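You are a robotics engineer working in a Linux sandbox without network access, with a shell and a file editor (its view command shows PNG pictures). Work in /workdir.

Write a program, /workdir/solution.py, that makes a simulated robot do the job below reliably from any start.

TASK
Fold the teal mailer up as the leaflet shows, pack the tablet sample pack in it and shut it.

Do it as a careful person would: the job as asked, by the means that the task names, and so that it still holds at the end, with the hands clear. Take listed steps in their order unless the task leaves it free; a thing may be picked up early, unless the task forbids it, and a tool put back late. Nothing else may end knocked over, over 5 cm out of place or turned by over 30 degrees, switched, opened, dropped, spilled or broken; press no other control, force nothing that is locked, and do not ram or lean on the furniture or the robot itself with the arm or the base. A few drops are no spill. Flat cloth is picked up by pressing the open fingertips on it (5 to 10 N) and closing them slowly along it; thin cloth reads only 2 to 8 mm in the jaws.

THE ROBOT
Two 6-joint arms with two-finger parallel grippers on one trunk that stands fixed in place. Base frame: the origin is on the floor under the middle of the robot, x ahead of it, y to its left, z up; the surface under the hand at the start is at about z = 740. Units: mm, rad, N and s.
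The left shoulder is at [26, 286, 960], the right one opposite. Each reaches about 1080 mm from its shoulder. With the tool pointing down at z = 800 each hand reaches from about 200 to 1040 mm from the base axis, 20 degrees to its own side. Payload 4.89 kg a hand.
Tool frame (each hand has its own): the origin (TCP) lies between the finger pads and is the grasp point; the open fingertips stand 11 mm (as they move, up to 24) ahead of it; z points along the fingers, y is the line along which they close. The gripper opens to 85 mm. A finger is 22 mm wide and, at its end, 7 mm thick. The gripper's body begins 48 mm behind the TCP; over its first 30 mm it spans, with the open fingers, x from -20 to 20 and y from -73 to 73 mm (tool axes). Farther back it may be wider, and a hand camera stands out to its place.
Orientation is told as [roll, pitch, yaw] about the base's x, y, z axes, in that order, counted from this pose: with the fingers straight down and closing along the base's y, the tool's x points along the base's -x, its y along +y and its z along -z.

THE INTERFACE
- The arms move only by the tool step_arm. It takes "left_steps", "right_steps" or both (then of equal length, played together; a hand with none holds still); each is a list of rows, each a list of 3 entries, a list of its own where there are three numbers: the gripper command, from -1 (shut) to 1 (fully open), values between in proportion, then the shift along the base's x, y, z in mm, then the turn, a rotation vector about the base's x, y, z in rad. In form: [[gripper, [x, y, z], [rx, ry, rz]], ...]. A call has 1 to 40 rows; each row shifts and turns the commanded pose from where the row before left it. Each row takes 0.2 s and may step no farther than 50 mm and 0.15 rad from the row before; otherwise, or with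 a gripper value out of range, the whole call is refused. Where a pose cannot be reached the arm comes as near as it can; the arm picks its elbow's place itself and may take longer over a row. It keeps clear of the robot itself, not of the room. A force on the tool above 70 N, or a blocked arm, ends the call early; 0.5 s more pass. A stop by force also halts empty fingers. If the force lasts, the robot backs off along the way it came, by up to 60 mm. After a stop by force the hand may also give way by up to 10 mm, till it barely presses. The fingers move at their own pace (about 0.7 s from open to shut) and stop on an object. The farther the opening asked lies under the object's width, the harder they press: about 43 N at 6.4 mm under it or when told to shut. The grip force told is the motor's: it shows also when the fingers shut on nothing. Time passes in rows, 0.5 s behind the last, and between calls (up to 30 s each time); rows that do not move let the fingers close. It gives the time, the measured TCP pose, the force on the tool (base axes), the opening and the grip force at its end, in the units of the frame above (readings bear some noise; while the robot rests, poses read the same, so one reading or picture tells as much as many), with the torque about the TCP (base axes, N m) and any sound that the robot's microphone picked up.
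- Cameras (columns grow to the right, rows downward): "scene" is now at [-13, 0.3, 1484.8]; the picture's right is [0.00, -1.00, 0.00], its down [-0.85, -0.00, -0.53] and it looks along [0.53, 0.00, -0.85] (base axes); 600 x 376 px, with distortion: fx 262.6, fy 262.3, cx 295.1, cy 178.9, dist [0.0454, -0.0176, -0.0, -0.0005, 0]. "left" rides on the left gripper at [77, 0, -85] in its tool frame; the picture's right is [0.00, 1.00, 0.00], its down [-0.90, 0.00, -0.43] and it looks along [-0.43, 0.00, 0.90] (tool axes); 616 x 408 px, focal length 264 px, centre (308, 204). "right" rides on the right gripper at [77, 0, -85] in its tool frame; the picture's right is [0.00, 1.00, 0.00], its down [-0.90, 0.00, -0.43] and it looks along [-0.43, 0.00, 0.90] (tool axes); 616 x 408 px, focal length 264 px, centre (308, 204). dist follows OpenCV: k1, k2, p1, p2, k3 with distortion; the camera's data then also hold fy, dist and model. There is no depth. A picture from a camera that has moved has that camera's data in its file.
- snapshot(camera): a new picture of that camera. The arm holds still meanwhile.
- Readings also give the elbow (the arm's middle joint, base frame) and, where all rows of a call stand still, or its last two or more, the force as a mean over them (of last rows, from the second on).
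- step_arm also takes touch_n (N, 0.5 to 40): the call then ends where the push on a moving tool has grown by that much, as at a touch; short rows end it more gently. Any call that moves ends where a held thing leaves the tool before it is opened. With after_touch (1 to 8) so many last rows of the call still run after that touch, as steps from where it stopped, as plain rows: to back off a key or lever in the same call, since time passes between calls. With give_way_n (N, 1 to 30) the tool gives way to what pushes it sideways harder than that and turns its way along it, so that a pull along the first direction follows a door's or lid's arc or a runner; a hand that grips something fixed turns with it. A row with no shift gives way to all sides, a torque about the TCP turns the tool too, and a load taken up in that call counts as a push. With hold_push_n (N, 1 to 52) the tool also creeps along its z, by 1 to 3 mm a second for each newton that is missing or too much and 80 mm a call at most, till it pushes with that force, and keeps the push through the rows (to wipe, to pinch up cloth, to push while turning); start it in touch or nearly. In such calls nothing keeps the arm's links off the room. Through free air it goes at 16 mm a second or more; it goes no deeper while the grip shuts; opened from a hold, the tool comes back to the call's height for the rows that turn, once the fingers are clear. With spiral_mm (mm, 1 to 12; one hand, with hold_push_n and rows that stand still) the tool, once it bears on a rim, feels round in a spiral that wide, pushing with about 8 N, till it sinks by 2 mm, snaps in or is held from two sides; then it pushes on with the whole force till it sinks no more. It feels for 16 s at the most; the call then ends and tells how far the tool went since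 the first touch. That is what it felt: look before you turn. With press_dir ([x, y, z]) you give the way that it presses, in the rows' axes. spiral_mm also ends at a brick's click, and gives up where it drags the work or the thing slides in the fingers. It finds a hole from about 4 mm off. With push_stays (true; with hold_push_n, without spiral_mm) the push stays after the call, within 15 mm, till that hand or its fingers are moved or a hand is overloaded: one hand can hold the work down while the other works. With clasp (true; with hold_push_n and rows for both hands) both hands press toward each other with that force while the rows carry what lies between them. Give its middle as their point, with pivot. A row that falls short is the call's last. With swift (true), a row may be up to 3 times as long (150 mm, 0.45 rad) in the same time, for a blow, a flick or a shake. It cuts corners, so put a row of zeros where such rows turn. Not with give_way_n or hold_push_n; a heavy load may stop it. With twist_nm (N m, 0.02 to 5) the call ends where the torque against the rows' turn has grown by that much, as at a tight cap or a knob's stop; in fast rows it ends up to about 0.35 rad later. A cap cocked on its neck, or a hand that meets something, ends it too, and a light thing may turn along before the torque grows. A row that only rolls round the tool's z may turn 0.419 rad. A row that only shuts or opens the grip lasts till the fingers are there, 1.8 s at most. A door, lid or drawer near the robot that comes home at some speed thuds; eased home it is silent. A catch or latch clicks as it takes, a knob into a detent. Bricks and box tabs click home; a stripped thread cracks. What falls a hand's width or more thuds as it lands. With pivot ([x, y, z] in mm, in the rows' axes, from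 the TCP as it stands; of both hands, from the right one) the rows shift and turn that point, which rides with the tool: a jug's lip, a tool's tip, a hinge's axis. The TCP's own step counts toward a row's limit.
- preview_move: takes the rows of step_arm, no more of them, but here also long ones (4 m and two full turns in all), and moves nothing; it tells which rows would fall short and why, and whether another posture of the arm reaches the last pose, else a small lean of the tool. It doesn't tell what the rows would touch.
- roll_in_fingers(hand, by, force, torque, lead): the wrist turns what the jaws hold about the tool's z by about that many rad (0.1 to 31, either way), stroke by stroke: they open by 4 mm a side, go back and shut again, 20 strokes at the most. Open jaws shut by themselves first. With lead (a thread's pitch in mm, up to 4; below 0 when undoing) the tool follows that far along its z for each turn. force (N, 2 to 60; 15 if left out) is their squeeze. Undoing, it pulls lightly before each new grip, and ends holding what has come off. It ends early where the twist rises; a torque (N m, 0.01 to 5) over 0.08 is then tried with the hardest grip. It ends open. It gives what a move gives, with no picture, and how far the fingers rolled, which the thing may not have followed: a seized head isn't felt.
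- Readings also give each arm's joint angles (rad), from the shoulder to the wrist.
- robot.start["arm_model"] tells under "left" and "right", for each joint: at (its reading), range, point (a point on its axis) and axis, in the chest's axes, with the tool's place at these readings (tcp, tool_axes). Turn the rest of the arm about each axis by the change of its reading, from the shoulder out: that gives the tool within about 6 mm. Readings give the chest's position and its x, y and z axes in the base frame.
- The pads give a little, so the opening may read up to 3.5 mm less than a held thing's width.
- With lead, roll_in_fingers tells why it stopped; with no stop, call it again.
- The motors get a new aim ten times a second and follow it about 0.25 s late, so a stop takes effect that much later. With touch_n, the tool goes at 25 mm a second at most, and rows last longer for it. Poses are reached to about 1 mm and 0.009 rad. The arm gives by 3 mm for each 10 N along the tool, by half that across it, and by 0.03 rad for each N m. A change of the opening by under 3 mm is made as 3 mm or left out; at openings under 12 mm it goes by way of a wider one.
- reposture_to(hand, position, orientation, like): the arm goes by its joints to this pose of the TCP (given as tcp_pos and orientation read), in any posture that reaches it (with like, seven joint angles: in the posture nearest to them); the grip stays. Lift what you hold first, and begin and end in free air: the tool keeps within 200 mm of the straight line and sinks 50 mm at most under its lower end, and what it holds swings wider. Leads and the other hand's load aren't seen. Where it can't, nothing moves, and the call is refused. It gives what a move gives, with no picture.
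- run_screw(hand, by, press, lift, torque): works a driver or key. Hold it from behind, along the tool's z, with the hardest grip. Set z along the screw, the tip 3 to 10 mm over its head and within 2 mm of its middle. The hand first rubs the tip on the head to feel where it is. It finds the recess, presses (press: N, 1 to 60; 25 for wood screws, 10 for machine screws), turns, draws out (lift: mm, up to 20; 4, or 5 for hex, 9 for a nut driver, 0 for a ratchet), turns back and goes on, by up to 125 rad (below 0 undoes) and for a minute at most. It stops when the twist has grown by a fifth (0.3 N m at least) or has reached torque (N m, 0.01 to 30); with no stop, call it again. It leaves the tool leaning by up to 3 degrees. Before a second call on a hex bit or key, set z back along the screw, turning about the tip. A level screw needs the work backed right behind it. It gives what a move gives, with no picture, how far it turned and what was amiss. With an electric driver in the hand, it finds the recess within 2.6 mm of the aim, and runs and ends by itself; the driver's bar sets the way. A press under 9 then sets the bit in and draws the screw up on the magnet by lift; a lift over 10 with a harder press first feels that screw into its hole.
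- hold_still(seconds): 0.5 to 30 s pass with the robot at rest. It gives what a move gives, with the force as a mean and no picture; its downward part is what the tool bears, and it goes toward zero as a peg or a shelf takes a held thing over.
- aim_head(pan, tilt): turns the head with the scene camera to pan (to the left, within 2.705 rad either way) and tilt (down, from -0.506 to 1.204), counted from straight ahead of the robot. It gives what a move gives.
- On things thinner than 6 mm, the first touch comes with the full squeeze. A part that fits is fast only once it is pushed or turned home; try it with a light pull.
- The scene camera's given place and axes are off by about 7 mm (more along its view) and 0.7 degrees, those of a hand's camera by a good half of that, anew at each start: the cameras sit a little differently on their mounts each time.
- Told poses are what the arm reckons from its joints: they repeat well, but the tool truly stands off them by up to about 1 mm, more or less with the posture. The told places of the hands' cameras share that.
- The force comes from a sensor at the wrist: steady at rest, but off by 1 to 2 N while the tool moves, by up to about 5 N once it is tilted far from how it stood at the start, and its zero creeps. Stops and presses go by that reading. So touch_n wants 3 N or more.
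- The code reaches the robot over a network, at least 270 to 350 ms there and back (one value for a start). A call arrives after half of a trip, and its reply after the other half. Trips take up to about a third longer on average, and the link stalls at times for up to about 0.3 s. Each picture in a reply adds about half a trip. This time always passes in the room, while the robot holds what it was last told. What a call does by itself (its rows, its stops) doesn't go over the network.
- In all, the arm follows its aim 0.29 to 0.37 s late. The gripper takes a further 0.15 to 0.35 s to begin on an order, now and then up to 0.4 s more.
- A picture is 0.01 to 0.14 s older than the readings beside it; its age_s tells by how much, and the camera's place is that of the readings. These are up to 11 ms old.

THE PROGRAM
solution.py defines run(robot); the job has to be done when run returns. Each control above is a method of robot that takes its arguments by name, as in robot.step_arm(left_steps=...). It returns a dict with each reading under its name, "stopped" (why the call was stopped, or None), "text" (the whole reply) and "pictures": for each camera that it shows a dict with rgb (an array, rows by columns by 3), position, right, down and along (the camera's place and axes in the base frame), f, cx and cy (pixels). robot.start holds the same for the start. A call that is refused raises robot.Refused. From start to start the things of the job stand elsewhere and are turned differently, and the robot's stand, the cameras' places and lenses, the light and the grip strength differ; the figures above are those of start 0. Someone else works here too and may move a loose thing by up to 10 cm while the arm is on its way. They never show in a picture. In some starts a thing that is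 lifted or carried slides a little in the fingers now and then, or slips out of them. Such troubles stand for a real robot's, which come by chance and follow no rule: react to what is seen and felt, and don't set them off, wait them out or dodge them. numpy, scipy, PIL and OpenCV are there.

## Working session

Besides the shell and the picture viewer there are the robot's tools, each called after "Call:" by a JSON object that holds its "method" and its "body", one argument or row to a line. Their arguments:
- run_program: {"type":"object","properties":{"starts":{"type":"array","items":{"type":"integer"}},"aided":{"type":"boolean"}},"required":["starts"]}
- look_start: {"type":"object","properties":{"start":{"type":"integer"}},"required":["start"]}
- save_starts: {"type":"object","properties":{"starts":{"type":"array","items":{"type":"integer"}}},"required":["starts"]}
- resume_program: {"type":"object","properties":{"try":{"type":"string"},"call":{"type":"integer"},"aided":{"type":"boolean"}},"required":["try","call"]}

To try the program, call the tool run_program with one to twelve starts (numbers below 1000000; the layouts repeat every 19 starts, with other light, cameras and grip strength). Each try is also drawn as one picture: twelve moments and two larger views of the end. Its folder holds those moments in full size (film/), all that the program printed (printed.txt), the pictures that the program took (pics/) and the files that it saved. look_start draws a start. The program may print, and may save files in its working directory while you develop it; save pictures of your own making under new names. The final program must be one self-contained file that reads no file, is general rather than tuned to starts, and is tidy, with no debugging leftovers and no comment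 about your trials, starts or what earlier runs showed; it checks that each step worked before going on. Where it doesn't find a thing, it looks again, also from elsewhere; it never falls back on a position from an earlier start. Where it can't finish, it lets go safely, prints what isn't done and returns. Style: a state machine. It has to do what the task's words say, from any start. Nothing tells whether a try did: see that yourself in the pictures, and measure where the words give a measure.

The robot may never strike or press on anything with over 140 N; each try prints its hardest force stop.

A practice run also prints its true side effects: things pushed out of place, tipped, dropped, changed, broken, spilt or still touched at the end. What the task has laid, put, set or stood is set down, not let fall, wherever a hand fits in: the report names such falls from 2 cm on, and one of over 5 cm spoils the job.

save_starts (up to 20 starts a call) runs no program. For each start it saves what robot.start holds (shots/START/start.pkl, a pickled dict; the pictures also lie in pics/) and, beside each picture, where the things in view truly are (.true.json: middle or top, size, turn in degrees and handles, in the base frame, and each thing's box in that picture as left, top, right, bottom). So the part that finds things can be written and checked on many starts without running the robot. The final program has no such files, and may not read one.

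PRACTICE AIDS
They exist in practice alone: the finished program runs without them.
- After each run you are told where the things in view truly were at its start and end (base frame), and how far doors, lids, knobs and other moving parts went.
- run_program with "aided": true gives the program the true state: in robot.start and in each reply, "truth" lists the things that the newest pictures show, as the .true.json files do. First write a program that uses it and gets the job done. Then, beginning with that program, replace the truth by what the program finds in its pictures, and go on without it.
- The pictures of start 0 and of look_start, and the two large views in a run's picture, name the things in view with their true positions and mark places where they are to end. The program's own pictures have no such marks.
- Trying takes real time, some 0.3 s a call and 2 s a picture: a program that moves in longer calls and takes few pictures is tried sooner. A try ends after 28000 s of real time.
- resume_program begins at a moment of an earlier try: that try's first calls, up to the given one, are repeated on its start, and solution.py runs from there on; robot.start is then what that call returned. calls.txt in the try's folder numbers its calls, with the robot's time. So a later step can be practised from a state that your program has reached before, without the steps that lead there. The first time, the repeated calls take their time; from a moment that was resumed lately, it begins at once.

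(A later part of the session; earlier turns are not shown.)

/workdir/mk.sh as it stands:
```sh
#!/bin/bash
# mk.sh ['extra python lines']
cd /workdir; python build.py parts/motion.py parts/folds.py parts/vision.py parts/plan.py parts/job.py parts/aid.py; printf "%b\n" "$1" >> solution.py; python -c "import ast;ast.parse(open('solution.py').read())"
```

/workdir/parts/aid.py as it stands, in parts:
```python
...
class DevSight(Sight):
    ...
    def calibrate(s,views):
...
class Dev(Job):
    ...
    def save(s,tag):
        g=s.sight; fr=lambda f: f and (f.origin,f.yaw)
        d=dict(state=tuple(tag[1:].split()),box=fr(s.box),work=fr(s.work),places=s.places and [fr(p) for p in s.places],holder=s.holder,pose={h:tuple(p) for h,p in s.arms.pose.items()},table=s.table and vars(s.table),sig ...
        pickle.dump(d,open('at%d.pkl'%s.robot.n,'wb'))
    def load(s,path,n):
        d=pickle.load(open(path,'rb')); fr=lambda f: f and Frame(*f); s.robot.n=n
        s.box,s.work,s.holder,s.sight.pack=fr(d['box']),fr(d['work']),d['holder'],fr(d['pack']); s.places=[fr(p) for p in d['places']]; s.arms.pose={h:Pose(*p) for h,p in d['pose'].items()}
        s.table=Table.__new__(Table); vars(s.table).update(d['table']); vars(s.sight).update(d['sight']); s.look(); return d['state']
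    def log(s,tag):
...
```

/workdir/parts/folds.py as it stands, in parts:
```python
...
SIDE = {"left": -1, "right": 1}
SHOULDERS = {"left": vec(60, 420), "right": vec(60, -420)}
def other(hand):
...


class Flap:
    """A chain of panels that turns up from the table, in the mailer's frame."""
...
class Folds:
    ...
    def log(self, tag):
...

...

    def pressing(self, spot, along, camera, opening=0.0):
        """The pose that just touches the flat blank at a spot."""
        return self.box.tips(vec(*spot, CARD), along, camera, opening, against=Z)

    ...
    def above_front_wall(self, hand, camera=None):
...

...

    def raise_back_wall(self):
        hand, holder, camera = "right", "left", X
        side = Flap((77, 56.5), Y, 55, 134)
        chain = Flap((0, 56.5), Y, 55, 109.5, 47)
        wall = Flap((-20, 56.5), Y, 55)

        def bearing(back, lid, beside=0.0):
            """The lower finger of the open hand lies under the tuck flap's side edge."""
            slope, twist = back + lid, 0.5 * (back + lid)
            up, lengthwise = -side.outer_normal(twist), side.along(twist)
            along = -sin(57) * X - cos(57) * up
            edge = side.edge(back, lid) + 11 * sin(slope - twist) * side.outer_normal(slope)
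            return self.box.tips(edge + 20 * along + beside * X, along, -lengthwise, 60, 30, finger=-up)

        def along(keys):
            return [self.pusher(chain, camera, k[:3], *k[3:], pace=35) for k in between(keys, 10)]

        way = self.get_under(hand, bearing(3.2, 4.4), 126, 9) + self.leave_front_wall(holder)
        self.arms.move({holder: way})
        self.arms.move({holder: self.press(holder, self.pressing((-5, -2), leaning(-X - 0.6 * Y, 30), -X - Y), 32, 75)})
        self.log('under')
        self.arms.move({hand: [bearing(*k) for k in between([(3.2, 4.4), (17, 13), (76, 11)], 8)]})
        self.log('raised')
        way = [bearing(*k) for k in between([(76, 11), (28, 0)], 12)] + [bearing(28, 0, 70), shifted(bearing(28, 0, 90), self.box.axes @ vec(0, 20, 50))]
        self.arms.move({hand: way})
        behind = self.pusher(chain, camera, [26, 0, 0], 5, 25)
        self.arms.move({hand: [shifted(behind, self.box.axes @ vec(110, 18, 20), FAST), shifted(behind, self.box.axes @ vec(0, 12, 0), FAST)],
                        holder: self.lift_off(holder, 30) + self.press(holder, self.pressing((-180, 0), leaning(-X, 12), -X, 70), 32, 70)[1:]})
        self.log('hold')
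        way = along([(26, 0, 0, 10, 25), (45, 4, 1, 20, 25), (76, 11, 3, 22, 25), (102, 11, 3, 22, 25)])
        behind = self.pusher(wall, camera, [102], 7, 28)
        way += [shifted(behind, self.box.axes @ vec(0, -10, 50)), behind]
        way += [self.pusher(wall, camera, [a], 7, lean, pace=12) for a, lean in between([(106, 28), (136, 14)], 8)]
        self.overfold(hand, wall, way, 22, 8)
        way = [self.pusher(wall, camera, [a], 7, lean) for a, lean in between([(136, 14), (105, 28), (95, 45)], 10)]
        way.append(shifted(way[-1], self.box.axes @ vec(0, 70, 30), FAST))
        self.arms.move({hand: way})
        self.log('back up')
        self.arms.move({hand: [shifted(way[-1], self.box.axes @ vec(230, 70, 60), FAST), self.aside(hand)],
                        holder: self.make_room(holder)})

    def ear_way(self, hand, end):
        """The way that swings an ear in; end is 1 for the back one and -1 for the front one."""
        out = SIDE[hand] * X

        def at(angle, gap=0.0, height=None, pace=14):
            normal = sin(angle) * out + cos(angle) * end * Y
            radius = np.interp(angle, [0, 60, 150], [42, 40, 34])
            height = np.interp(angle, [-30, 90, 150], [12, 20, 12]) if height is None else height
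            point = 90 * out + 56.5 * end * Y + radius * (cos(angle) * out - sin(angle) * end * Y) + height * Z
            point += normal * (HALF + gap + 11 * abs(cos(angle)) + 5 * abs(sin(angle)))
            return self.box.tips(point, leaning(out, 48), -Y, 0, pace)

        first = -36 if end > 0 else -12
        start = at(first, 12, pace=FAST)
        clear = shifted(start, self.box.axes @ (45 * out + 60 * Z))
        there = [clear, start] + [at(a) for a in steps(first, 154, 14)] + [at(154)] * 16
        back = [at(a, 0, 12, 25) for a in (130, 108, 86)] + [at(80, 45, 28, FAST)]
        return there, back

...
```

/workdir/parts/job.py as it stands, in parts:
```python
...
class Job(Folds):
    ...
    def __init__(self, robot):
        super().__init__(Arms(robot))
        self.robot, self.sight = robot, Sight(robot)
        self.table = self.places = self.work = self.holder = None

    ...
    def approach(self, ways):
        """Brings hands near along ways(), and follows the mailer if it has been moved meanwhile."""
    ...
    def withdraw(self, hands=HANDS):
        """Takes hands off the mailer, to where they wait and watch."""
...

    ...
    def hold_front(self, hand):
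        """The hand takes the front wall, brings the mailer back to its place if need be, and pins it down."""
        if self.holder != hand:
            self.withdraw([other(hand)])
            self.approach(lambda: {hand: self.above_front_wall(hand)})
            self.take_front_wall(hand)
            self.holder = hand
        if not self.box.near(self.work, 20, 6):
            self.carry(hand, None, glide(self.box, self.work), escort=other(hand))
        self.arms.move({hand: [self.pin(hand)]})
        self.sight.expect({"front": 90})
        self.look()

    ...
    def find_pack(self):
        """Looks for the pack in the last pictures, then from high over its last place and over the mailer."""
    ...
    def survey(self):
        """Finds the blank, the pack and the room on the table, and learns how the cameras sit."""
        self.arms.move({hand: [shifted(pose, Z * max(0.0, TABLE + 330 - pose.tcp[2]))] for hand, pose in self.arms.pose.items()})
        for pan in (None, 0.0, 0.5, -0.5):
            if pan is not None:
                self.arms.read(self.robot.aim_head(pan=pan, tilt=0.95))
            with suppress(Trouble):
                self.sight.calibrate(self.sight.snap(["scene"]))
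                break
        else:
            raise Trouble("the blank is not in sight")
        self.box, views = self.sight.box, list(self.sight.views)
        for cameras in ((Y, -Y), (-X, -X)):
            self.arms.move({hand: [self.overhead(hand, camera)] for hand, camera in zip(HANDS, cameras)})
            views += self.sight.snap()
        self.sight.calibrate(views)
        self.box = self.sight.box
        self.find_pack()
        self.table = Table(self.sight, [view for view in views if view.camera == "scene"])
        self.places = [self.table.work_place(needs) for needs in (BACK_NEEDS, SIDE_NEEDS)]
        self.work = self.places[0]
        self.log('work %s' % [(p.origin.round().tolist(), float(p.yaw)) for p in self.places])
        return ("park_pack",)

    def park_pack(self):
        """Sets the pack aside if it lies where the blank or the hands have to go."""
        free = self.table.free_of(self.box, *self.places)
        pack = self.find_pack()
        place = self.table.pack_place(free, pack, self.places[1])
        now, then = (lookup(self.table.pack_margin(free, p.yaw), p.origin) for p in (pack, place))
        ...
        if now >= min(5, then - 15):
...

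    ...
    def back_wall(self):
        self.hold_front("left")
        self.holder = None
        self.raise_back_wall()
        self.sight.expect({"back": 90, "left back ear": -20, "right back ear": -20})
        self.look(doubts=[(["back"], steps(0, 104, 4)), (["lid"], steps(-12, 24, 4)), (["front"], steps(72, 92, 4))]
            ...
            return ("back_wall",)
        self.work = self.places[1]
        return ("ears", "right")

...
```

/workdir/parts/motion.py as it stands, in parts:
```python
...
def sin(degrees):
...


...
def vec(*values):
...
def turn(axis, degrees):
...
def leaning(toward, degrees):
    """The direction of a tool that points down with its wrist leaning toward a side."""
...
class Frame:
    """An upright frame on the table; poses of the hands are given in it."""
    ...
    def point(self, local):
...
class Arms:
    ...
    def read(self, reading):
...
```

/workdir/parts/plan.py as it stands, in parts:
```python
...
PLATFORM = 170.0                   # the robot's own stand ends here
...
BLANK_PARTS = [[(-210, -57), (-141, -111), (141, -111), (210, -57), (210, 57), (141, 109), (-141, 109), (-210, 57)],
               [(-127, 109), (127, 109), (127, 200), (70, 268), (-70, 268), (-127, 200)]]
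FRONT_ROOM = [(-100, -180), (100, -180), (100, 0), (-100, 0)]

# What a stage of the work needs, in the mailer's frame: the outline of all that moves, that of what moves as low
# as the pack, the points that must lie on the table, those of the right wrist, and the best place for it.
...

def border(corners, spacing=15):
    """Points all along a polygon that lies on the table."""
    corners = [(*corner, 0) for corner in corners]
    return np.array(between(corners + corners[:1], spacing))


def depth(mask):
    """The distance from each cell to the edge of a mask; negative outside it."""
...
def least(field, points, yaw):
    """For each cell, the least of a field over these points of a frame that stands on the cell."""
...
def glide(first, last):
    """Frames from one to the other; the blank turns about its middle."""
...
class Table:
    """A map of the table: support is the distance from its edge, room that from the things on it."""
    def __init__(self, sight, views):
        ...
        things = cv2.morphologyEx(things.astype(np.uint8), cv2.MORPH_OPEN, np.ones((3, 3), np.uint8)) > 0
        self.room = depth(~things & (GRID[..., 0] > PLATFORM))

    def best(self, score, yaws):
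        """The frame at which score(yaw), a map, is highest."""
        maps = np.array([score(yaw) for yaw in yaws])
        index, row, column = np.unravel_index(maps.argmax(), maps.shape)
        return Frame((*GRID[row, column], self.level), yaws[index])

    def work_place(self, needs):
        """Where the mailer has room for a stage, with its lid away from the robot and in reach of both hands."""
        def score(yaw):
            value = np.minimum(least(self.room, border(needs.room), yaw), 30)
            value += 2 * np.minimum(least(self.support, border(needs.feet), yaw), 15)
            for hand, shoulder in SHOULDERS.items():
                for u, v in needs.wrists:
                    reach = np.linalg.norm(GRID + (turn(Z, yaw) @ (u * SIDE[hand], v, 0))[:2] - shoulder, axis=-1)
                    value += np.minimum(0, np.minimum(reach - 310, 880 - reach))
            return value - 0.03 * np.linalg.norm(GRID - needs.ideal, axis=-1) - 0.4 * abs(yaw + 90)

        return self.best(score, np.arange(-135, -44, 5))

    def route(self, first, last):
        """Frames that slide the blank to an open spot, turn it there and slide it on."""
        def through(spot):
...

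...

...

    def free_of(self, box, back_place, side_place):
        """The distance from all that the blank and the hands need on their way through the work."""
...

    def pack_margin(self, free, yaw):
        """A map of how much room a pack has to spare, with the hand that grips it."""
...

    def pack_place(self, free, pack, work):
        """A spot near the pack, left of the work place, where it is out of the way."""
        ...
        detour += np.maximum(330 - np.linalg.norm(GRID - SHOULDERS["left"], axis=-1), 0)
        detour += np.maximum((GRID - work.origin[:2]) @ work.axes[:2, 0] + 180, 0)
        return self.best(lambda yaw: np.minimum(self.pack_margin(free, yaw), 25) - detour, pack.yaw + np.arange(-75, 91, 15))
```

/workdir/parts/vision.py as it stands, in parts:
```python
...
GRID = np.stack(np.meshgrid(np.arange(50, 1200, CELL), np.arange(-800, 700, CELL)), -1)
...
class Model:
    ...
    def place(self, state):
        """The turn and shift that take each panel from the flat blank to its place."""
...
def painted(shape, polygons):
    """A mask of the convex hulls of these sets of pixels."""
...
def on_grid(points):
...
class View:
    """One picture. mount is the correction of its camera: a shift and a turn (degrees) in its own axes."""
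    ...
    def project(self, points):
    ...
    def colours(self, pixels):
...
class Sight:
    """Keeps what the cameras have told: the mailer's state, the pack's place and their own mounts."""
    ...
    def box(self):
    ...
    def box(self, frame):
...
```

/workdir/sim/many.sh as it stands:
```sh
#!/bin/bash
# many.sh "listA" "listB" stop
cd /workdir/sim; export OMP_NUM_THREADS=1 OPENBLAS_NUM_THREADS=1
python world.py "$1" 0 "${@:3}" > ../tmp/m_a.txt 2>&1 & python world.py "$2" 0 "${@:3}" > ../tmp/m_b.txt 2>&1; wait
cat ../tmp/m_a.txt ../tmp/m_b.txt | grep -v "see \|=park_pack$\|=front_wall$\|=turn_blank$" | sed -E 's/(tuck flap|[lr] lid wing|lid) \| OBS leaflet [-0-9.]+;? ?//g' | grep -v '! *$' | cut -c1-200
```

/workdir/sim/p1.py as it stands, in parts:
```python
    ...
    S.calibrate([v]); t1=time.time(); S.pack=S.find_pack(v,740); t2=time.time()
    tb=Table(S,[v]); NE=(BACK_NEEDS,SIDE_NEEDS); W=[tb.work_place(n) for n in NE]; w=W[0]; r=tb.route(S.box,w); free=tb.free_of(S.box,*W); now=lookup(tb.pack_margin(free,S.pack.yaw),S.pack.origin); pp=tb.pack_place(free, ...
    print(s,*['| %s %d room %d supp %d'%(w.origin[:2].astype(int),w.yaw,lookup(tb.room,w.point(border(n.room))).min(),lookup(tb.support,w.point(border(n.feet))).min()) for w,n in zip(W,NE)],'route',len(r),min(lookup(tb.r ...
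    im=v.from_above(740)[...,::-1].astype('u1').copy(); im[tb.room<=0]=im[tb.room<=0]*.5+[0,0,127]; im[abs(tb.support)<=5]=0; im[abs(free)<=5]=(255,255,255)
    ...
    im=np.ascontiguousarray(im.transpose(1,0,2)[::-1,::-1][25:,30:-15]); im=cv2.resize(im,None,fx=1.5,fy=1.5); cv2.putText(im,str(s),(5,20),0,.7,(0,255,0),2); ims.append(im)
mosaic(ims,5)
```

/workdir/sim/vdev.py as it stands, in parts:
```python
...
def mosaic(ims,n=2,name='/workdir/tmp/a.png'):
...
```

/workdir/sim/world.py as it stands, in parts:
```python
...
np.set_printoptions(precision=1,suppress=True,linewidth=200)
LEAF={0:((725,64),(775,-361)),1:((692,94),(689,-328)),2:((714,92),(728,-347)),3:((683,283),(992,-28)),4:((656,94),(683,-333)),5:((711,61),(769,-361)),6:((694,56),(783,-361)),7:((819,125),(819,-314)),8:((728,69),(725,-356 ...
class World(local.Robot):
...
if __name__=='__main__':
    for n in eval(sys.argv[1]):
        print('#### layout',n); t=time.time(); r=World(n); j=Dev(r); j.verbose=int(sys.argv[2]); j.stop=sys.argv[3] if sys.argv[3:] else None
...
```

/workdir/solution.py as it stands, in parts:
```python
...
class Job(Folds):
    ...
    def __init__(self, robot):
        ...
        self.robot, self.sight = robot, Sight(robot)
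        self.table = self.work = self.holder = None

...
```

View /workdir/tmp/a.png

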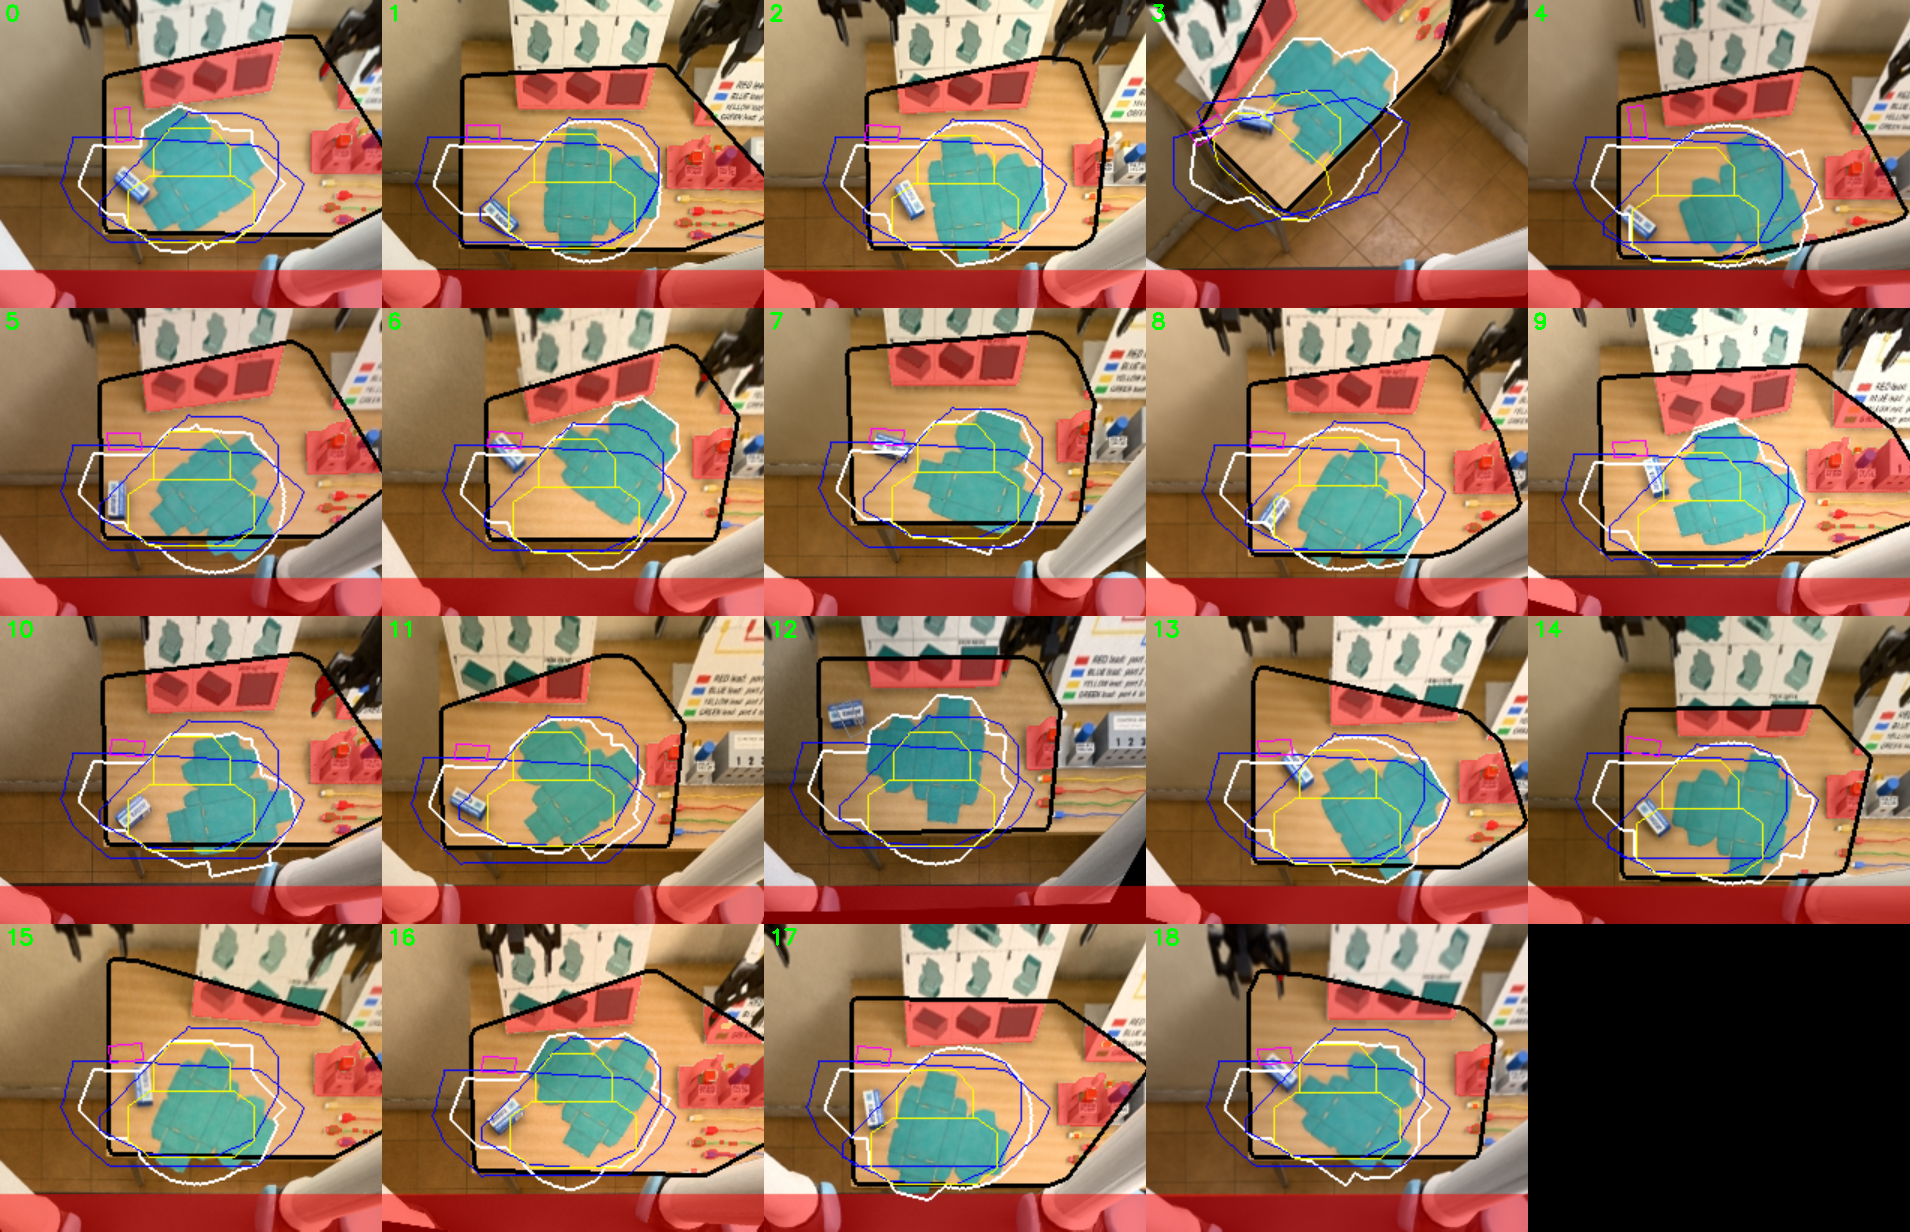

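```bash
cd /workdir && python - <<'EOF'
p='parts/plan.py'; s=open(p).read()
a=s.index('# What a stage'); b=s.index('\n\ndef border')
s=s[:a]+'''# What a stage of the work needs, in the mailer's frame: the outline of all that moves, that of what moves as low as
# the pack, the points that must lie on the table, and where the left and the right wrist go.
Needs = namedtuple("Needs", "room low feet left right")
BACK_NEEDS = Needs(room=[(-306, -21), (-153, -102), (66, -115), (207, -51), (290, 100), (290, 220), (231, 292), (165, 315),
                         (-12, 320), (-75, 264), (-306, 21)],
                   low=[(-213, -51), (-51, -81), (207, -51), (198, 255), (-75, 264), (-132, 201), (-213, 51)],
                   feet=[(-205, -55), (-205, 55), (130, -55), (130, 60), (0, 220)],
                   left=[(-36, -56), (-230, 0), (-115, -70)], right=[(0, 375), (280, 220), (-20, 90)])
SIDE_NEEDS = Needs(room=[(-405, 0), (-363, -90), (-243, -195), (243, -195), (363, -90), (405, 0), (369, 33), (252, 129),
                         (-180, 156), (-366, 156)],
                   low=[(-339, -12), (-243, -102), (243, -102), (339, 0), (228, 111), (-294, 123), (-339, 12)],
                   feet=[(-130, -55), (-130, 55), (130, -55), (130, 55)],
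                   left=[(-310, -70), (-380, 0), (-36, -56), (0, 200)], right=[(310, -70), (380, 0), (36, -56)])
Place = namedtuple("Place", "frame needs score")


def mirrored(needs):
    room, low, feet, left, right = ([(-u, v) for u, v in points] for points in needs)
    return Needs(room, low, feet, right, left)
'''+s[b:]
a=s.index('    def best(self'); b=s.index('    def route(self')
s=s[:a]+'''    def best(self, score, yaws):
        """The frame at which score(yaw), a map, is highest, and that score."""
        maps = np.array([score(yaw) for yaw in yaws])
        index, row, column = np.unravel_index(maps.argmax(), maps.shape)
        return Frame((*GRID[row, column], self.level), yaws[index]), maps.max()

    def work_place(self, needs, ideal):
        """Where the mailer has room for a stage, with its lid away from the robot and in reach of both hands."""
        def score(yaw):
            value = np.minimum(least(self.room, border(needs.room), yaw), 30)
            value += 2 * np.minimum(least(self.support, border(needs.feet), yaw), 15)
            for hand, shoulder in SHOULDERS.items():
                for wrist in getattr(needs, hand):
                    reach = np.linalg.norm(GRID + (turn(Z, yaw) @ (*wrist, 0))[:2] - shoulder, axis=-1)
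                    value += np.minimum(0, np.minimum(reach - 310, 900 - reach))
            return value - 0.03 * np.linalg.norm(GRID - ideal, axis=-1) - 0.4 * abs(yaw + 90)

        frame, value = self.best(score, np.arange(-135, -44, 5))
        return Place(frame, needs, value)

'''+s[b:]
s=s.replace('''        self.room = depth(~things & (GRID[..., 0] > PLATFORM))
''','''        self.room = depth(~things & (GRID[..., 0] > PLATFORM))
        right, left = (self.work_place(needs, (420, -90)) for needs in (BACK_NEEDS, mirrored(BACK_NEEDS)))
        self.back_hand, self.back = ("left", left) if left.score > right.score + 25 else ("right", right)
        self.sides = self.work_place(SIDE_NEEDS, (460, -60))
''')
a=s.index('    def free_of(self'); b=s.index('    def pack_margin')
s=s[:a]+'''    def free_of(self, box):
        """The distance from all that the blank and the hands need on their way through the work."""
        needed = [f.point(border(corners)) for f in [box] + self.route(box, self.back.frame) for corners in BLANK_PARTS]
        needed += [f.point(border(BLANK_PARTS[0])) for f in glide(self.back.frame, self.sides.frame)]
        needed += [box.point(border(FRONT_ROOM))] + [place.frame.point(border(place.needs.low)) for place in (self.back, self.sides)]
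        return depth(painted(GRID.shape, map(on_grid, needed)) == 0)

'''+s[b:]
s=s.replace('def pack_place(self, free, pack, work):','def pack_place(self, free, pack):')
s=s.replace('''(GRID - work.origin[:2]) @ work.axes[:2, 0] + 180''','''(GRID - self.sides.frame.origin[:2]) @ self.sides.frame.axes[:2, 0] + 180''')
s=s.replace('pack.yaw + np.arange(-75, 91, 15))','pack.yaw + np.arange(-75, 91, 15))[0]')
open(p,'w').write(s)

p='parts/job.py'; s=open(p).read()
s=s.replace('self.table = self.places = self.work','self.table = self.work')
s=s.replace('''        self.places = [self.table.work_place(needs) for needs in (BACK_NEEDS, SIDE_NEEDS)]
        self.work = self.places[0]
        self.log('work %s' % [(p.origin.round().tolist(), float(p.yaw)) for p in self.places])
''','''        self.work = self.table.back.frame
        self.log('work %s %s' % (self.table.back_hand, [(p.frame.origin.round().tolist(), float(p.frame.yaw)) for p in (self.table.back, self.table.sides)]))
''')
s=s.replace('self.table.free_of(self.box, *self.places)','self.table.free_of(self.box)').replace('pack_place(free, pack, self.places[1])','pack_place(free, pack)').replace('self.work = self.places[1]','self.work = self.table.sides.frame')
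s=s.replace('''        self.hold_front("left")
        self.holder = None
        self.raise_back_wall()
''','''        self.hold_front(other(self.table.back_hand))
        self.holder = None
        self.raise_back_wall(self.table.back_hand)
''')
s=s.replace('''            self.withdraw([other(hand)])
            self.approach(lambda: {hand: self.above_front_wall(hand)})''','''            self.withdraw([other(hand)])
            self.approach(lambda: {hand: self.above_front_wall(hand)})''')
open(p,'w').write(s)

p='parts/folds.py'; s=open(p).read()
a=s.index('    def raise_back_wall'); b=s.index('    def ear_way')
t=s[a:b]
t=t.replace('''    def raise_back_wall(self):
        hand, holder, camera = "right", "left", X
        side = Flap((77, 56.5), Y, 55, 134)
''','''    def raise_back_wall(self, hand):
        holder, out = other(hand), SIDE[hand] * X
        side = Flap((77 * SIDE[hand], 56.5), Y, 55, 134)
''').replace('Flap((-20, 56.5)','Flap((-20 * SIDE[hand], 56.5)').replace('-sin(57) * X','-sin(57) * out').replace('beside * X','beside * out').replace(', camera, ',', out, ')
t=t.replace('self.pressing((-5, -2), leaning(-X - 0.6 * Y, 30), -X - Y)','self.pressing((-5 * SIDE[hand], -2), leaning(-out - 0.6 * Y, 30), -out - Y)')
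t=t.replace('self.pressing((-180, 0), leaning(-X, 12), -X, 70)','self.pressing((-180 * SIDE[hand], 0), leaning(-out, 12), -out, 70)')
t=t.replace('vec(110, 18, 20)','vec(110 * SIDE[hand], 18, 20)').replace('vec(230, 70, 60)','vec(230 * SIDE[hand], 70, 60)')
s=s[:a]+t+s[b:]
open(p,'w').write(s)
p='parts/aid.py'; s=open(p).read()
s=s.replace("places=s.places and [fr(p) for p in s.places],","").replace("s.places=[fr(p) for p in d['places']]; ","")
s=s.replace("table=s.table and vars(s.table)","table=s.table and {k:(fr(v.frame),tuple(v.needs),v.score) if isinstance(v,Place) else v for k,v in vars(s.table).items()}")
s=s.replace("vars(s.table).update(d['table']);","vars(s.table).update({k:Place(fr(v[0]),Needs(*v[1]),v[2]) if k in('back','sides') else v for k,v in d['table'].items()});")
open(p,'w').write(s)
s=open('sim/p1.py').read()
s=s.replace("NE=(BACK_NEEDS,SIDE_NEEDS); W=[tb.work_place(n) for n in NE]","NE=(tb.back.needs,tb.sides.needs); W=[tb.back.frame,tb.sides.frame]").replace("free_of(S.box,*W)","free_of(S.box)").replace("pack_place(free,S.pack,W[1])","pack_place(free,S.pack)").replace("print(s,*","print(s,tb.back_hand,round(tb.back.score),round(tb.sides.score),*").replace("mosaic(ims,5)","mosaic(ims,min(5,len(ims)))")
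open('sim/p1.py','w').write(s)
EOF
cd sim; python p1.py "range(19)" | cut -c1-150;  python p1.py "[3,22,41,60]"
```

```text
0 right 59 60 | [380 -90] -90 room 30 supp 30 | [460 -60] -90 room 45 supp 110 route 11 33.0 pack -117.0 -> 25.0
1 right 58 57 | [360 -85] -90 room 30 supp 60 | [460  30] -90 room 30 supp 130 route 23 30.0 pack -53.0 -> 25.0
2 right 58 60 | [355 -90] -90 room 30 supp 60 | [460 -55] -90 room 30 supp 130 route 21 35.0 pack -128.0 -> 20.0
3 right -10 49 | [555 105] -120 room -21 supp 15 | [560  65] -75 room 31 supp 15 route 26 22.0 pack -148.0 -> -22.0
4 right 57 58 | [ 320 -110] -90 room 30 supp 36 | [460 -10] -90 room 30 supp 130 route 28 20.0 pack -25.0 -> 20.0
5 right 59 60 | [395 -90] -90 room 30 supp 38 | [460 -60] -90 room 54 supp 105 route 34 30.0 pack -111.0 -> 25.0
6 right 58 60 | [ 370 -100] -90 room 30 supp 20 | [460 -60] -90 room 52 supp 110 route 16 25.0 pack -70.0 -> 25.0
7 right 60 59 | [420 -90] -90 room 50 supp 15 | [470 -40] -90 room 30 supp 65 route 9 100.0 pack -40.0 -> 25.0
8 right 59 60 | [375 -90] -90 room 30 supp 75 | [460 -45] -90 room 30 supp 120 route 28 40.0 pack -99.0 -> 25.0
9 right 57 57 | [335 -65] -90 room 30 supp 30 | [430  30] -90 room 31 supp 125 route 8 29.0 pack -120.0 -> 25.0
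10 right 60 60 | [405 -90] -90 room 30 supp 45 | [460 -60] -90 room 59 supp 100 route 10 77.0 pack -117.0 -> 25.0
11 right 58 57 | [420 -15] -90 room 30 supp 65 | [445  45] -90 room 32 supp 90 route 12 35.0 pack -115.0 -> 25.0
12 right 58 56 | [420 -10] -90 room 30 supp 15 | [495  55] -90 room 31 supp 90 route 24 55.0 pack 28.0 -> 29.0
13 right 58 60 | [360 -90] -90 room 30 supp 60 | [460 -60] -90 room 30 supp 125 route 19 30.0 pack -100.0 -> 25.0
14 right 57 59 | [325 -90] -90 room 30 supp 75 | [460 -15] -90 room 30 supp 125 route 20 20.0 pack -107.0 -> 25.0
15 right 60 60 | [410 -90] -90 room 30 supp 55 | [460 -60] -90 room 59 supp 105 route 26 45.0 pack -128.0 -> 25.0
16 right 59 59 | [375 -90] -90 room 30 supp 75 | [430 -25] -90 room 31 supp 130 route 18 30.0 pack -124.0 -> 25.0
17 right 57 58 | [320 -90] -90 room 30 supp 65 | [460   0] -90 room 30 supp 130 route 28 10.0 pack -115.0 -> 25.0
18 right 60 60 | [405 -90] -90 room 30 supp 60 | [460 -60] -90 room 45 supp 115 route 11 75.0 pack -75.0 -> 25.0
3 right -10 49 | [555 105] -120 room -21 supp 15 | [560  65] -75 room 31 supp 15 route 26 22.0 pack -148.0 -> -22.0
22 right -10 50 | [545 100] -120 room -21 supp 15 | [555  50] -75 room 30 supp 15 route 26 21.0 pack -152.0 -> -33.0
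41 right -10 50 | [545 100] -120 room -21 supp 15 | [560  45] -75 room 30 supp 15 route 26 21.0 pack -151.0 -> -25.0
60 right -11 50 | [570  85] -120 room -21 supp 17 | [565  45] -75 room 30 supp 15 route 25 21.0 pack -157.0 -> -32.0
```

View /workdir/tmp/a.png

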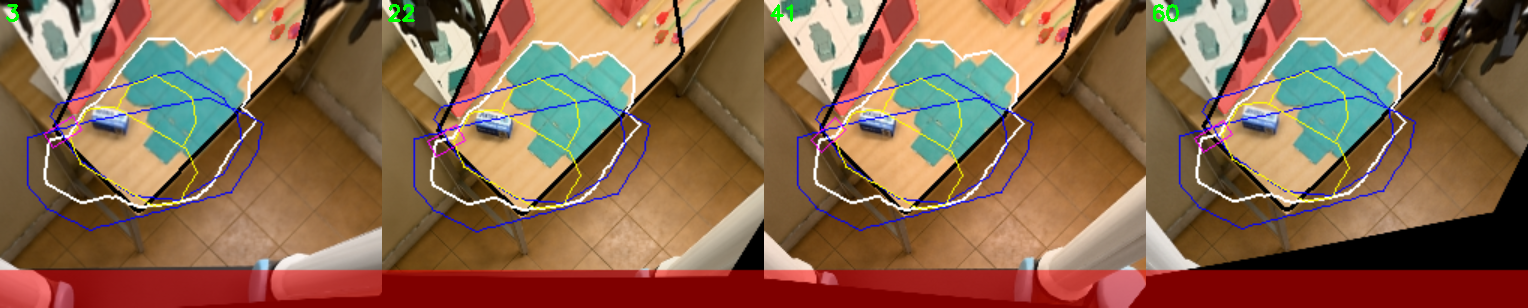

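```bash
cd /workdir && python - <<'EOF'
p='parts/plan.py'; s=open(p).read()
a=s.index('    def work_place(self'); b=s.index('    def route(self')
s=s[:a]+'''    def work_place(self, needs, ideal):
        """The place nearest to an ideal frame where the mailer has room for a stage and both hands reach it."""
        def lack(values, wanted):
            return np.maximum(wanted - values, 0) ** 2

        def score(yaw):
            cost = lack(least(self.room, border(needs.room), yaw), 32) / 15
            cost += lack(least(self.support, border(needs.feet), yaw), 17) / 40
            for hand, shoulder in SHOULDERS.items():
                for wrist in getattr(needs, hand):
                    reach = np.linalg.norm(GRID + (turn(Z, yaw) @ (*wrist, 0))[:2] - shoulder, axis=-1)
                    cost += (lack(reach, 320) + lack(-reach, -890)) / 20
            return -cost - 0.03 * np.linalg.norm(GRID - ideal.origin[:2], axis=-1) - 0.4 * abs(yaw - ideal.yaw)

        frame, value = self.best(score, np.arange(-135, -39, 5))
        return Place(frame, needs, value)

'''+s[b:]
s=s.replace('self.work_place(needs, (420, -90))','self.work_place(needs, Frame((420, -90, 0), -90))')
s=s.replace('self.work_place(SIDE_NEEDS, (460, -60))','self.work_place(SIDE_NEEDS, Frame(self.back.frame.point((0, 70, 0)), self.back.frame.yaw))')
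s=s.replace('left.score > right.score + 25','left.score > right.score + 10')
open(p,'w').write(s)
EOF
cd sim; python p1.py "range(19)" | cut -c1-150;  python p1.py "[3,22,41,60]"
```

```text
0 right -1 0 | [ 380 -105] -90 room 31 supp 30 | [450 -90] -90 room 32 supp 103 route 11 36.0 pack -118.0 -> 25.0
1 right -2 -3 | [355 -80] -90 room 35 supp 55 | [440  30] -90 room 30 supp 130 route 23 35.0 pack -69.0 -> 25.0
2 right -2 -1 | [350 -90] -90 room 35 supp 55 | [445 -55] -90 room 31 supp 130 route 21 30.0 pack -130.0 -> 25.0
3 left -44 -2 | [ 675 -135] -40 room 24 supp -4 | [650 -50] -40 room 32 supp 45 route 4 53.0 pack -39.0 -> 25.0
4 right -3 -3 | [ 320 -110] -90 room 30 supp 36 | [435  -5] -90 room 35 supp 125 route 28 20.0 pack -50.0 -> 25.0
5 right -1 0 | [390 -90] -90 room 35 supp 34 | [460 -90] -90 room 31 supp 102 route 34 40.0 pack -105.0 -> 25.0
6 right -2 -1 | [ 370 -115] -90 room 31 supp 20 | [ 450 -100] -90 room 31 supp 100 route 15 25.0 pack -60.0 -> 25.0
7 right 0 -1 | [420 -90] -90 room 50 supp 15 | [490 -50] -90 room 31 supp 85 route 9 100.0 pack -60.0 -> 25.0
8 right -2 -1 | [370 -90] -90 room 35 supp 70 | [445 -50] -90 room 31 supp 125 route 28 35.0 pack -111.0 -> 25.0
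9 right -3 -3 | [335 -60] -90 room 31 supp 30 | [445  45] -90 room 31 supp 130 route 9 31.0 pack -135.0 -> 25.0
10 right -1 0 | [400 -90] -90 room 35 supp 40 | [470 -90] -90 room 32 supp 110 route 10 75.0 pack -109.0 -> 25.0
11 right -2 -2 | [420 -10] -90 room 35 supp 65 | [445  45] -90 room 32 supp 90 route 13 40.0 pack -115.0 -> 25.0
12 right -3 -2 | [425  -5] -90 room 35 supp 20 | [495  55] -90 room 31 supp 90 route 24 55.0 pack 28.0 -> 29.0
13 right -2 -1 | [355 -90] -90 room 35 supp 55 | [445 -60] -90 room 31 supp 125 route 19 30.0 pack -85.0 -> 25.0
14 right -3 -3 | [320 -90] -90 room 35 supp 70 | [435 -10] -90 room 35 supp 120 route 21 20.0 pack -120.0 -> 25.0
15 right 0 0 | [405 -90] -90 room 35 supp 50 | [470 -90] -90 room 31 supp 115 route 26 40.0 pack -134.0 -> 25.0
16 right -2 -2 | [370 -90] -90 room 35 supp 70 | [440 -15] -90 room 31 supp 135 route 18 40.0 pack -128.0 -> 25.0
17 right -3 -3 | [320 -90] -90 room 30 supp 65 | [435   5] -90 room 35 supp 125 route 28 10.0 pack -120.0 -> 25.0
18 right -1 0 | [400 -90] -90 room 35 supp 55 | [460 -85] -90 room 31 supp 115 route 11 70.0 pack -75.0 -> 27.0
3 left -44 -2 | [ 675 -135] -40 room 24 supp -4 | [650 -50] -40 room 32 supp 45 route 4 53.0 pack -39.0 -> 25.0
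22 left -40 -2 | [ 665 -145] -40 room 26 supp -4 | [650 -55] -40 room 32 supp 52 route 4 56.0 pack -32.0 -> 25.0
41 left -41 -1 | [ 650 -130] -40 room 24 supp -4 | [650 -60] -40 room 35 supp 48 route 5 46.0 pack -60.0 -> 22.0
60 left -42 -2 | [ 660 -135] -40 room 24 supp -4 | [650 -65] -40 room 31 supp 41 route 4 53.0 pack -60.0 -> 25.0
```

View /workdir/tmp/a.png

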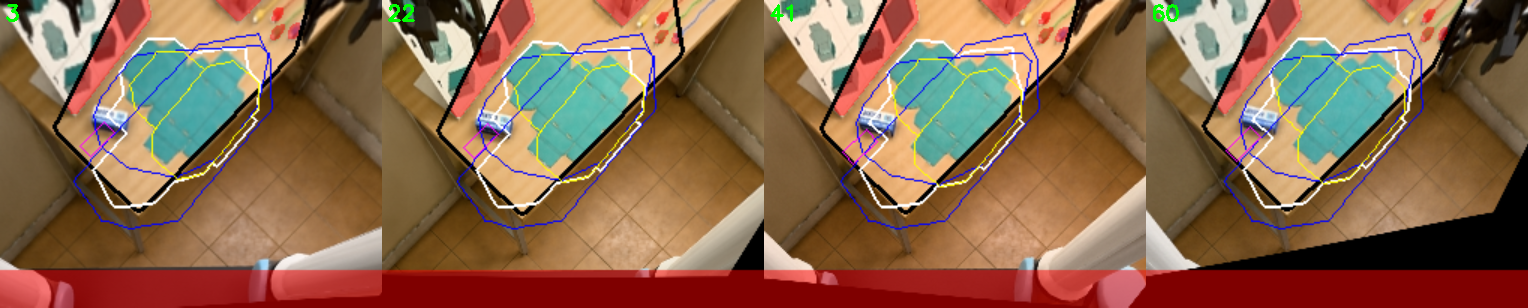

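```bash
cd /workdir && sed -i 's/for n in eval(sys.argv\[1\]):/for n in eval(sys.argv[1]):/' sim/world.py && sim/many.sh "[3]" "[17]" "=side right" | grep -v "L4 | tuck\|OBS platform 4" ; ./mk.sh "Dev.LIMIT=620"
```

```text
#### layout 3
  9.2 work left [([655.0, -145.0, 740.0], -40.0), ([650.0, -70.0, 740.0], -40.0)]
  9.2 margin -53 25 [595.  220.  740.1]
 25.0 margin 25 25 [595.  220.  740.1]
 61.9 margin 25 25 [595.  220.  740.1]
 73.7 =back_wall
      before hold   ! l driver | OBS leaflet -16.7; l coupler | OBS leaflet -15.9; l body | OBS leaflet -4.2; l L4 | OBS leaflet -13.0
      before over   ! l body | OBS leaflet 3.2; l driver | OBS leaflet -9.3; l coupler | OBS leaflet -8.4; l L4 | OBS leaflet -2.1
      before back up   ! l L1 | OBS leaflet -5.8; l L2 | OBS leaflet -3.8; l L3 | OBS leaflet 12.2; l L4 | OBS leaflet 5.2
133.7 =ears right
      before =ears right   ! l L1 | OBS leaflet 18.5; l L2 | OBS leaflet 19.6; l L3 | OBS leaflet 3.9; l L4 | OBS leaflet 4.4
      before ear   ! right UNREACHABLE -766.4; right joint1 margin 0.0; right joint3 margin 0.0; right joint4 margin 0.0; r L0 | table 6.3; r L1 | table -142.6; r L2 | table -140.6; r L3 | table -140.
      before ear   ! right UNREACHABLE -747.6; right joint1 margin 0.0; right joint3 margin 0.0; right joint4 margin 0.0; r L0 | table 6.3; r L1 | table -142.6; r L2 | table -140.6; r L3 | table -140.
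      before ears   ! right UNREACHABLE -850.0; right joint1 margin 0.0; right joint3 margin 0.0; right joint4 margin 0.0; r L0 | table 6.3; r L1 | table -142.6; r L2 | table -140.6; r L3 | table -140
166.1 =ears right
      before ear   ! right UNREACHABLE -852.8; right joint1 margin 0.0; right joint3 margin 0.0; right joint4 margin 0.0; r L0 | table 6.3; r L1 | table -142.6; r L2 | table -140.6; r L3 | table -140.
      before ear   ! right UNREACHABLE -747.5; right joint1 margin 0.0; right joint3 margin 0.0; right joint4 margin 0.0; r L0 | table 6.3; r L1 | table -142.6; r L2 | table -140.6; r L3 | table -140.
      before ears   ! right UNREACHABLE -849.9; right joint1 margin 0.0; right joint3 margin 0.0; right joint4 margin 0.0; r L0 | table 6.3; r L1 | table -142.6; r L2 | table -140.6; r L3 | table -140
189.1 =ears left
      before gripped   ! right UNREACHABLE -872.9; right joint1 margin 0.0; right joint3 margin 0.0; right joint4 margin 0.0; r L0 | table 6.3; r L1 | table -148.9; r L2 | table -146.8; r L3 | table -
      before ear   ! right UNREACHABLE -565.8; right joint3 margin 0.0; right joint4 margin 0.0
      before ear   ! right UNREACHABLE -562.9; right joint3 margin 0.0; right joint4 margin 0.0
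      before ears   ! right UNREACHABLE -562.9; right joint3 margin 0.0; right joint4 margin 0.0
224.7 =straighten
      before nudged   ! right UNREACHABLE -563.3; right joint3 margin 0.0; right joint4 margin 0.0
237.5 =side left
      before =side left   ! right UNREACHABLE -563.3; right joint3 margin 0.0; right joint4 margin 0.0
      before tilted   ! right UNREACHABLE -602.9; right joint3 margin 0.0; right joint4 margin 0.0
      before under   ! right UNREACHABLE -602.9; right joint3 margin 0.0; right joint4 margin 0.0
      before outer up   ! right UNREACHABLE -562.6; right joint3 margin 0.0; right joint4 margin 0.0
      before pressed   ! right UNREACHABLE -562.6; right joint3 margin 0.0; right joint4 margin 0.0
266.6 =side right
      before =side right   ! right UNREACHABLE -562.6; right joint3 margin 0.0; right joint4 margin 0.0
sim 267 real 222 peak 41
#### layout 17
  9.4 work right [([320.0, -90.0, 740.0], -90.0), ([430.0, 0.0, 740.0], -90.0)]
  9.4 margin -120 25 [605.  180.  739.6]
 28.4 margin 25 25 [605.  180.  739.6]
 62.5 margin 25 25 [605.  180.  739.6]
 82.0 =back_wall
      before raised   ! right joint3 margin 0.8
      before hold   ! right joint3 margin 0.8
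137.3 =ears right
      before ear   ! right joint3 margin 6.3
170.1 =ears left
      before ear   ! left joint3 margin 6.8
205.7 =straighten
218.5 =side left
247.6 =side right
sim 248 real 182 peak 42
```

```bash
cd /workdir/sim && cat > p3.py <<'EOF'
from vdev import *
from plan import *
import world,json
ims=[]
for s in eval(sys.argv[1]):
    S=Sight(None); p=pickle.load(open(f'/workdir/shots/{s}/start.pkl','rb'))['pictures']['scene']; v=View('scene',p,S.mounts[0])
    S.calibrate([v]); S.pack=S.find_pack(v,740); tb=Table(S,[v])
    G=np.stack(np.meshgrid(np.arange(500,1100,1.),np.arange(-400,400,1.)),-1); im=v.colours(v.project(np.dstack([G,np.full(G.shape[:2],740.)])))[...,::-1].astype('u1').copy()
    R=cv2.remap(tb.room,on_grid(G).astype('f4'),None,1); im[abs(R)<1]=(0,0,255)
    a,b=np.array(world.LEAF[s%19])-(500,-400); cv2.line(im,a.tolist(),b.tolist(),(255,0,0))
    cv2.polylines(im,[(tb.back.frame.point(border(tb.back.needs.room))[:,:2]-(500,-400)).astype('i4')],1,(0,255,255))
    ims.append(np.ascontiguousarray(im.transpose(1,0,2)[::-1,::-1]))
mosaic(ims,2)
EOF
python p3.py "[3,17]"
```

```text
(no output)
```

View /workdir/tmp/a.png

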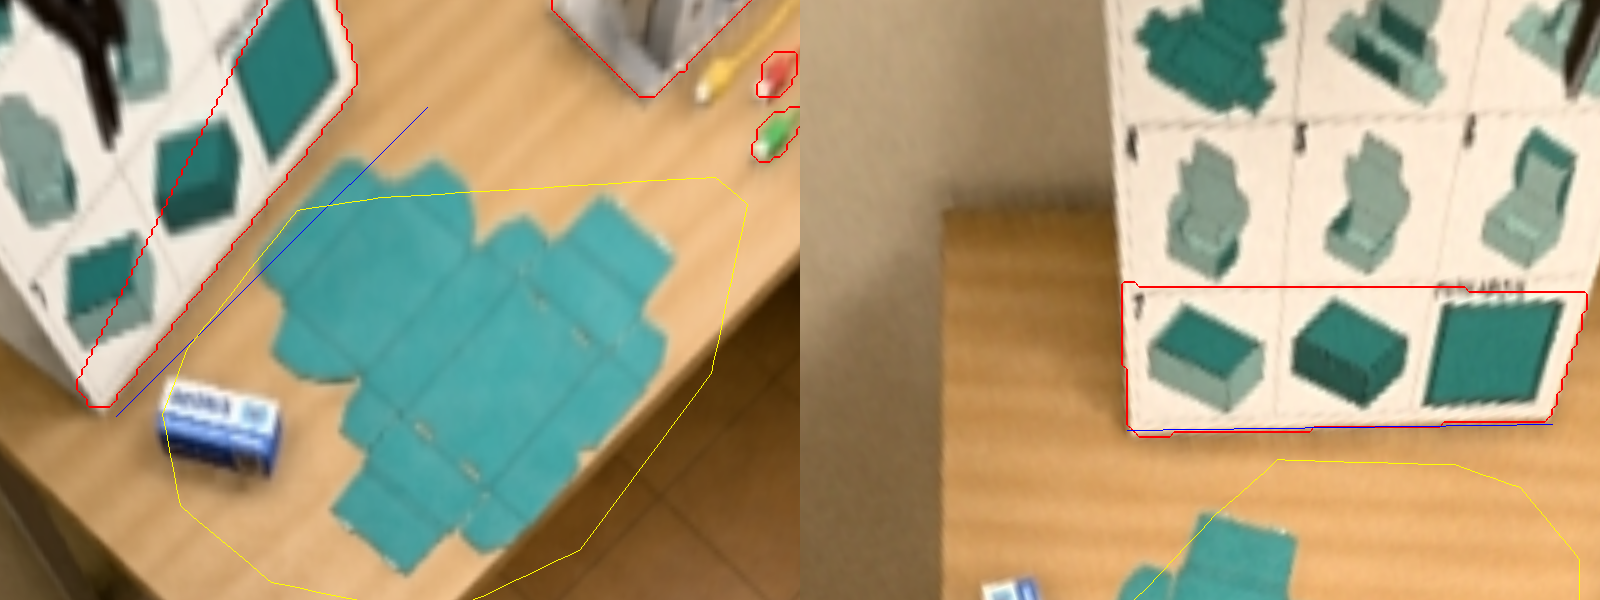

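```bash
cd /workdir && sed -i 's/3:((683,283),(992,-28))/3:((690,295),(1015,45))/' sim/world.py && python - <<'EOF'
p='parts/plan.py'; s=open(p).read()
s=s.replace('left=[(-310, -70), (-380, 0), (-36, -56), (0, 200)], right=[(310, -70), (380, 0), (36, -56)])','left=[(-310, -70), (-380, 130), (-36, -56), (0, 200)], right=[(310, -70), (380, 130), (36, -56)])')
s=s.replace('lack(-reach, -890)','lack(-reach, -870)')
open(p,'w').write(s)
EOF
cd sim; python p1.py "[3,22,12,7]" | cut -c1-150; cd ..; ./mk.sh "Dev.LIMIT=620"; (cd sim; OMP_NUM_THREADS=1 python world.py "[3]" 0 > ../tmp/m_3.txt 2>&1 &)
```

```text
3 left -45 -8 | [ 630 -100] -40 room 24 supp -7 | [560   0] -50 room 85 supp 15 route 6 39.0 pack -76.0 -> 21.0
22 left -41 -7 | [ 645 -125] -40 room 24 supp -4 | [545 -25] -45 room 55 supp 15 route 5 46.0 pack -60.0 -> 21.0
12 right -3 -2 | [425  -5] -90 room 35 supp 20 | [495  55] -90 room 31 supp 90 route 24 55.0 pack 28.0 -> 29.0
7 right 0 -1 | [420 -90] -90 room 50 supp 15 | [490 -50] -90 room 31 supp 85 route 9 100.0 pack -60.0 -> 25.0
```

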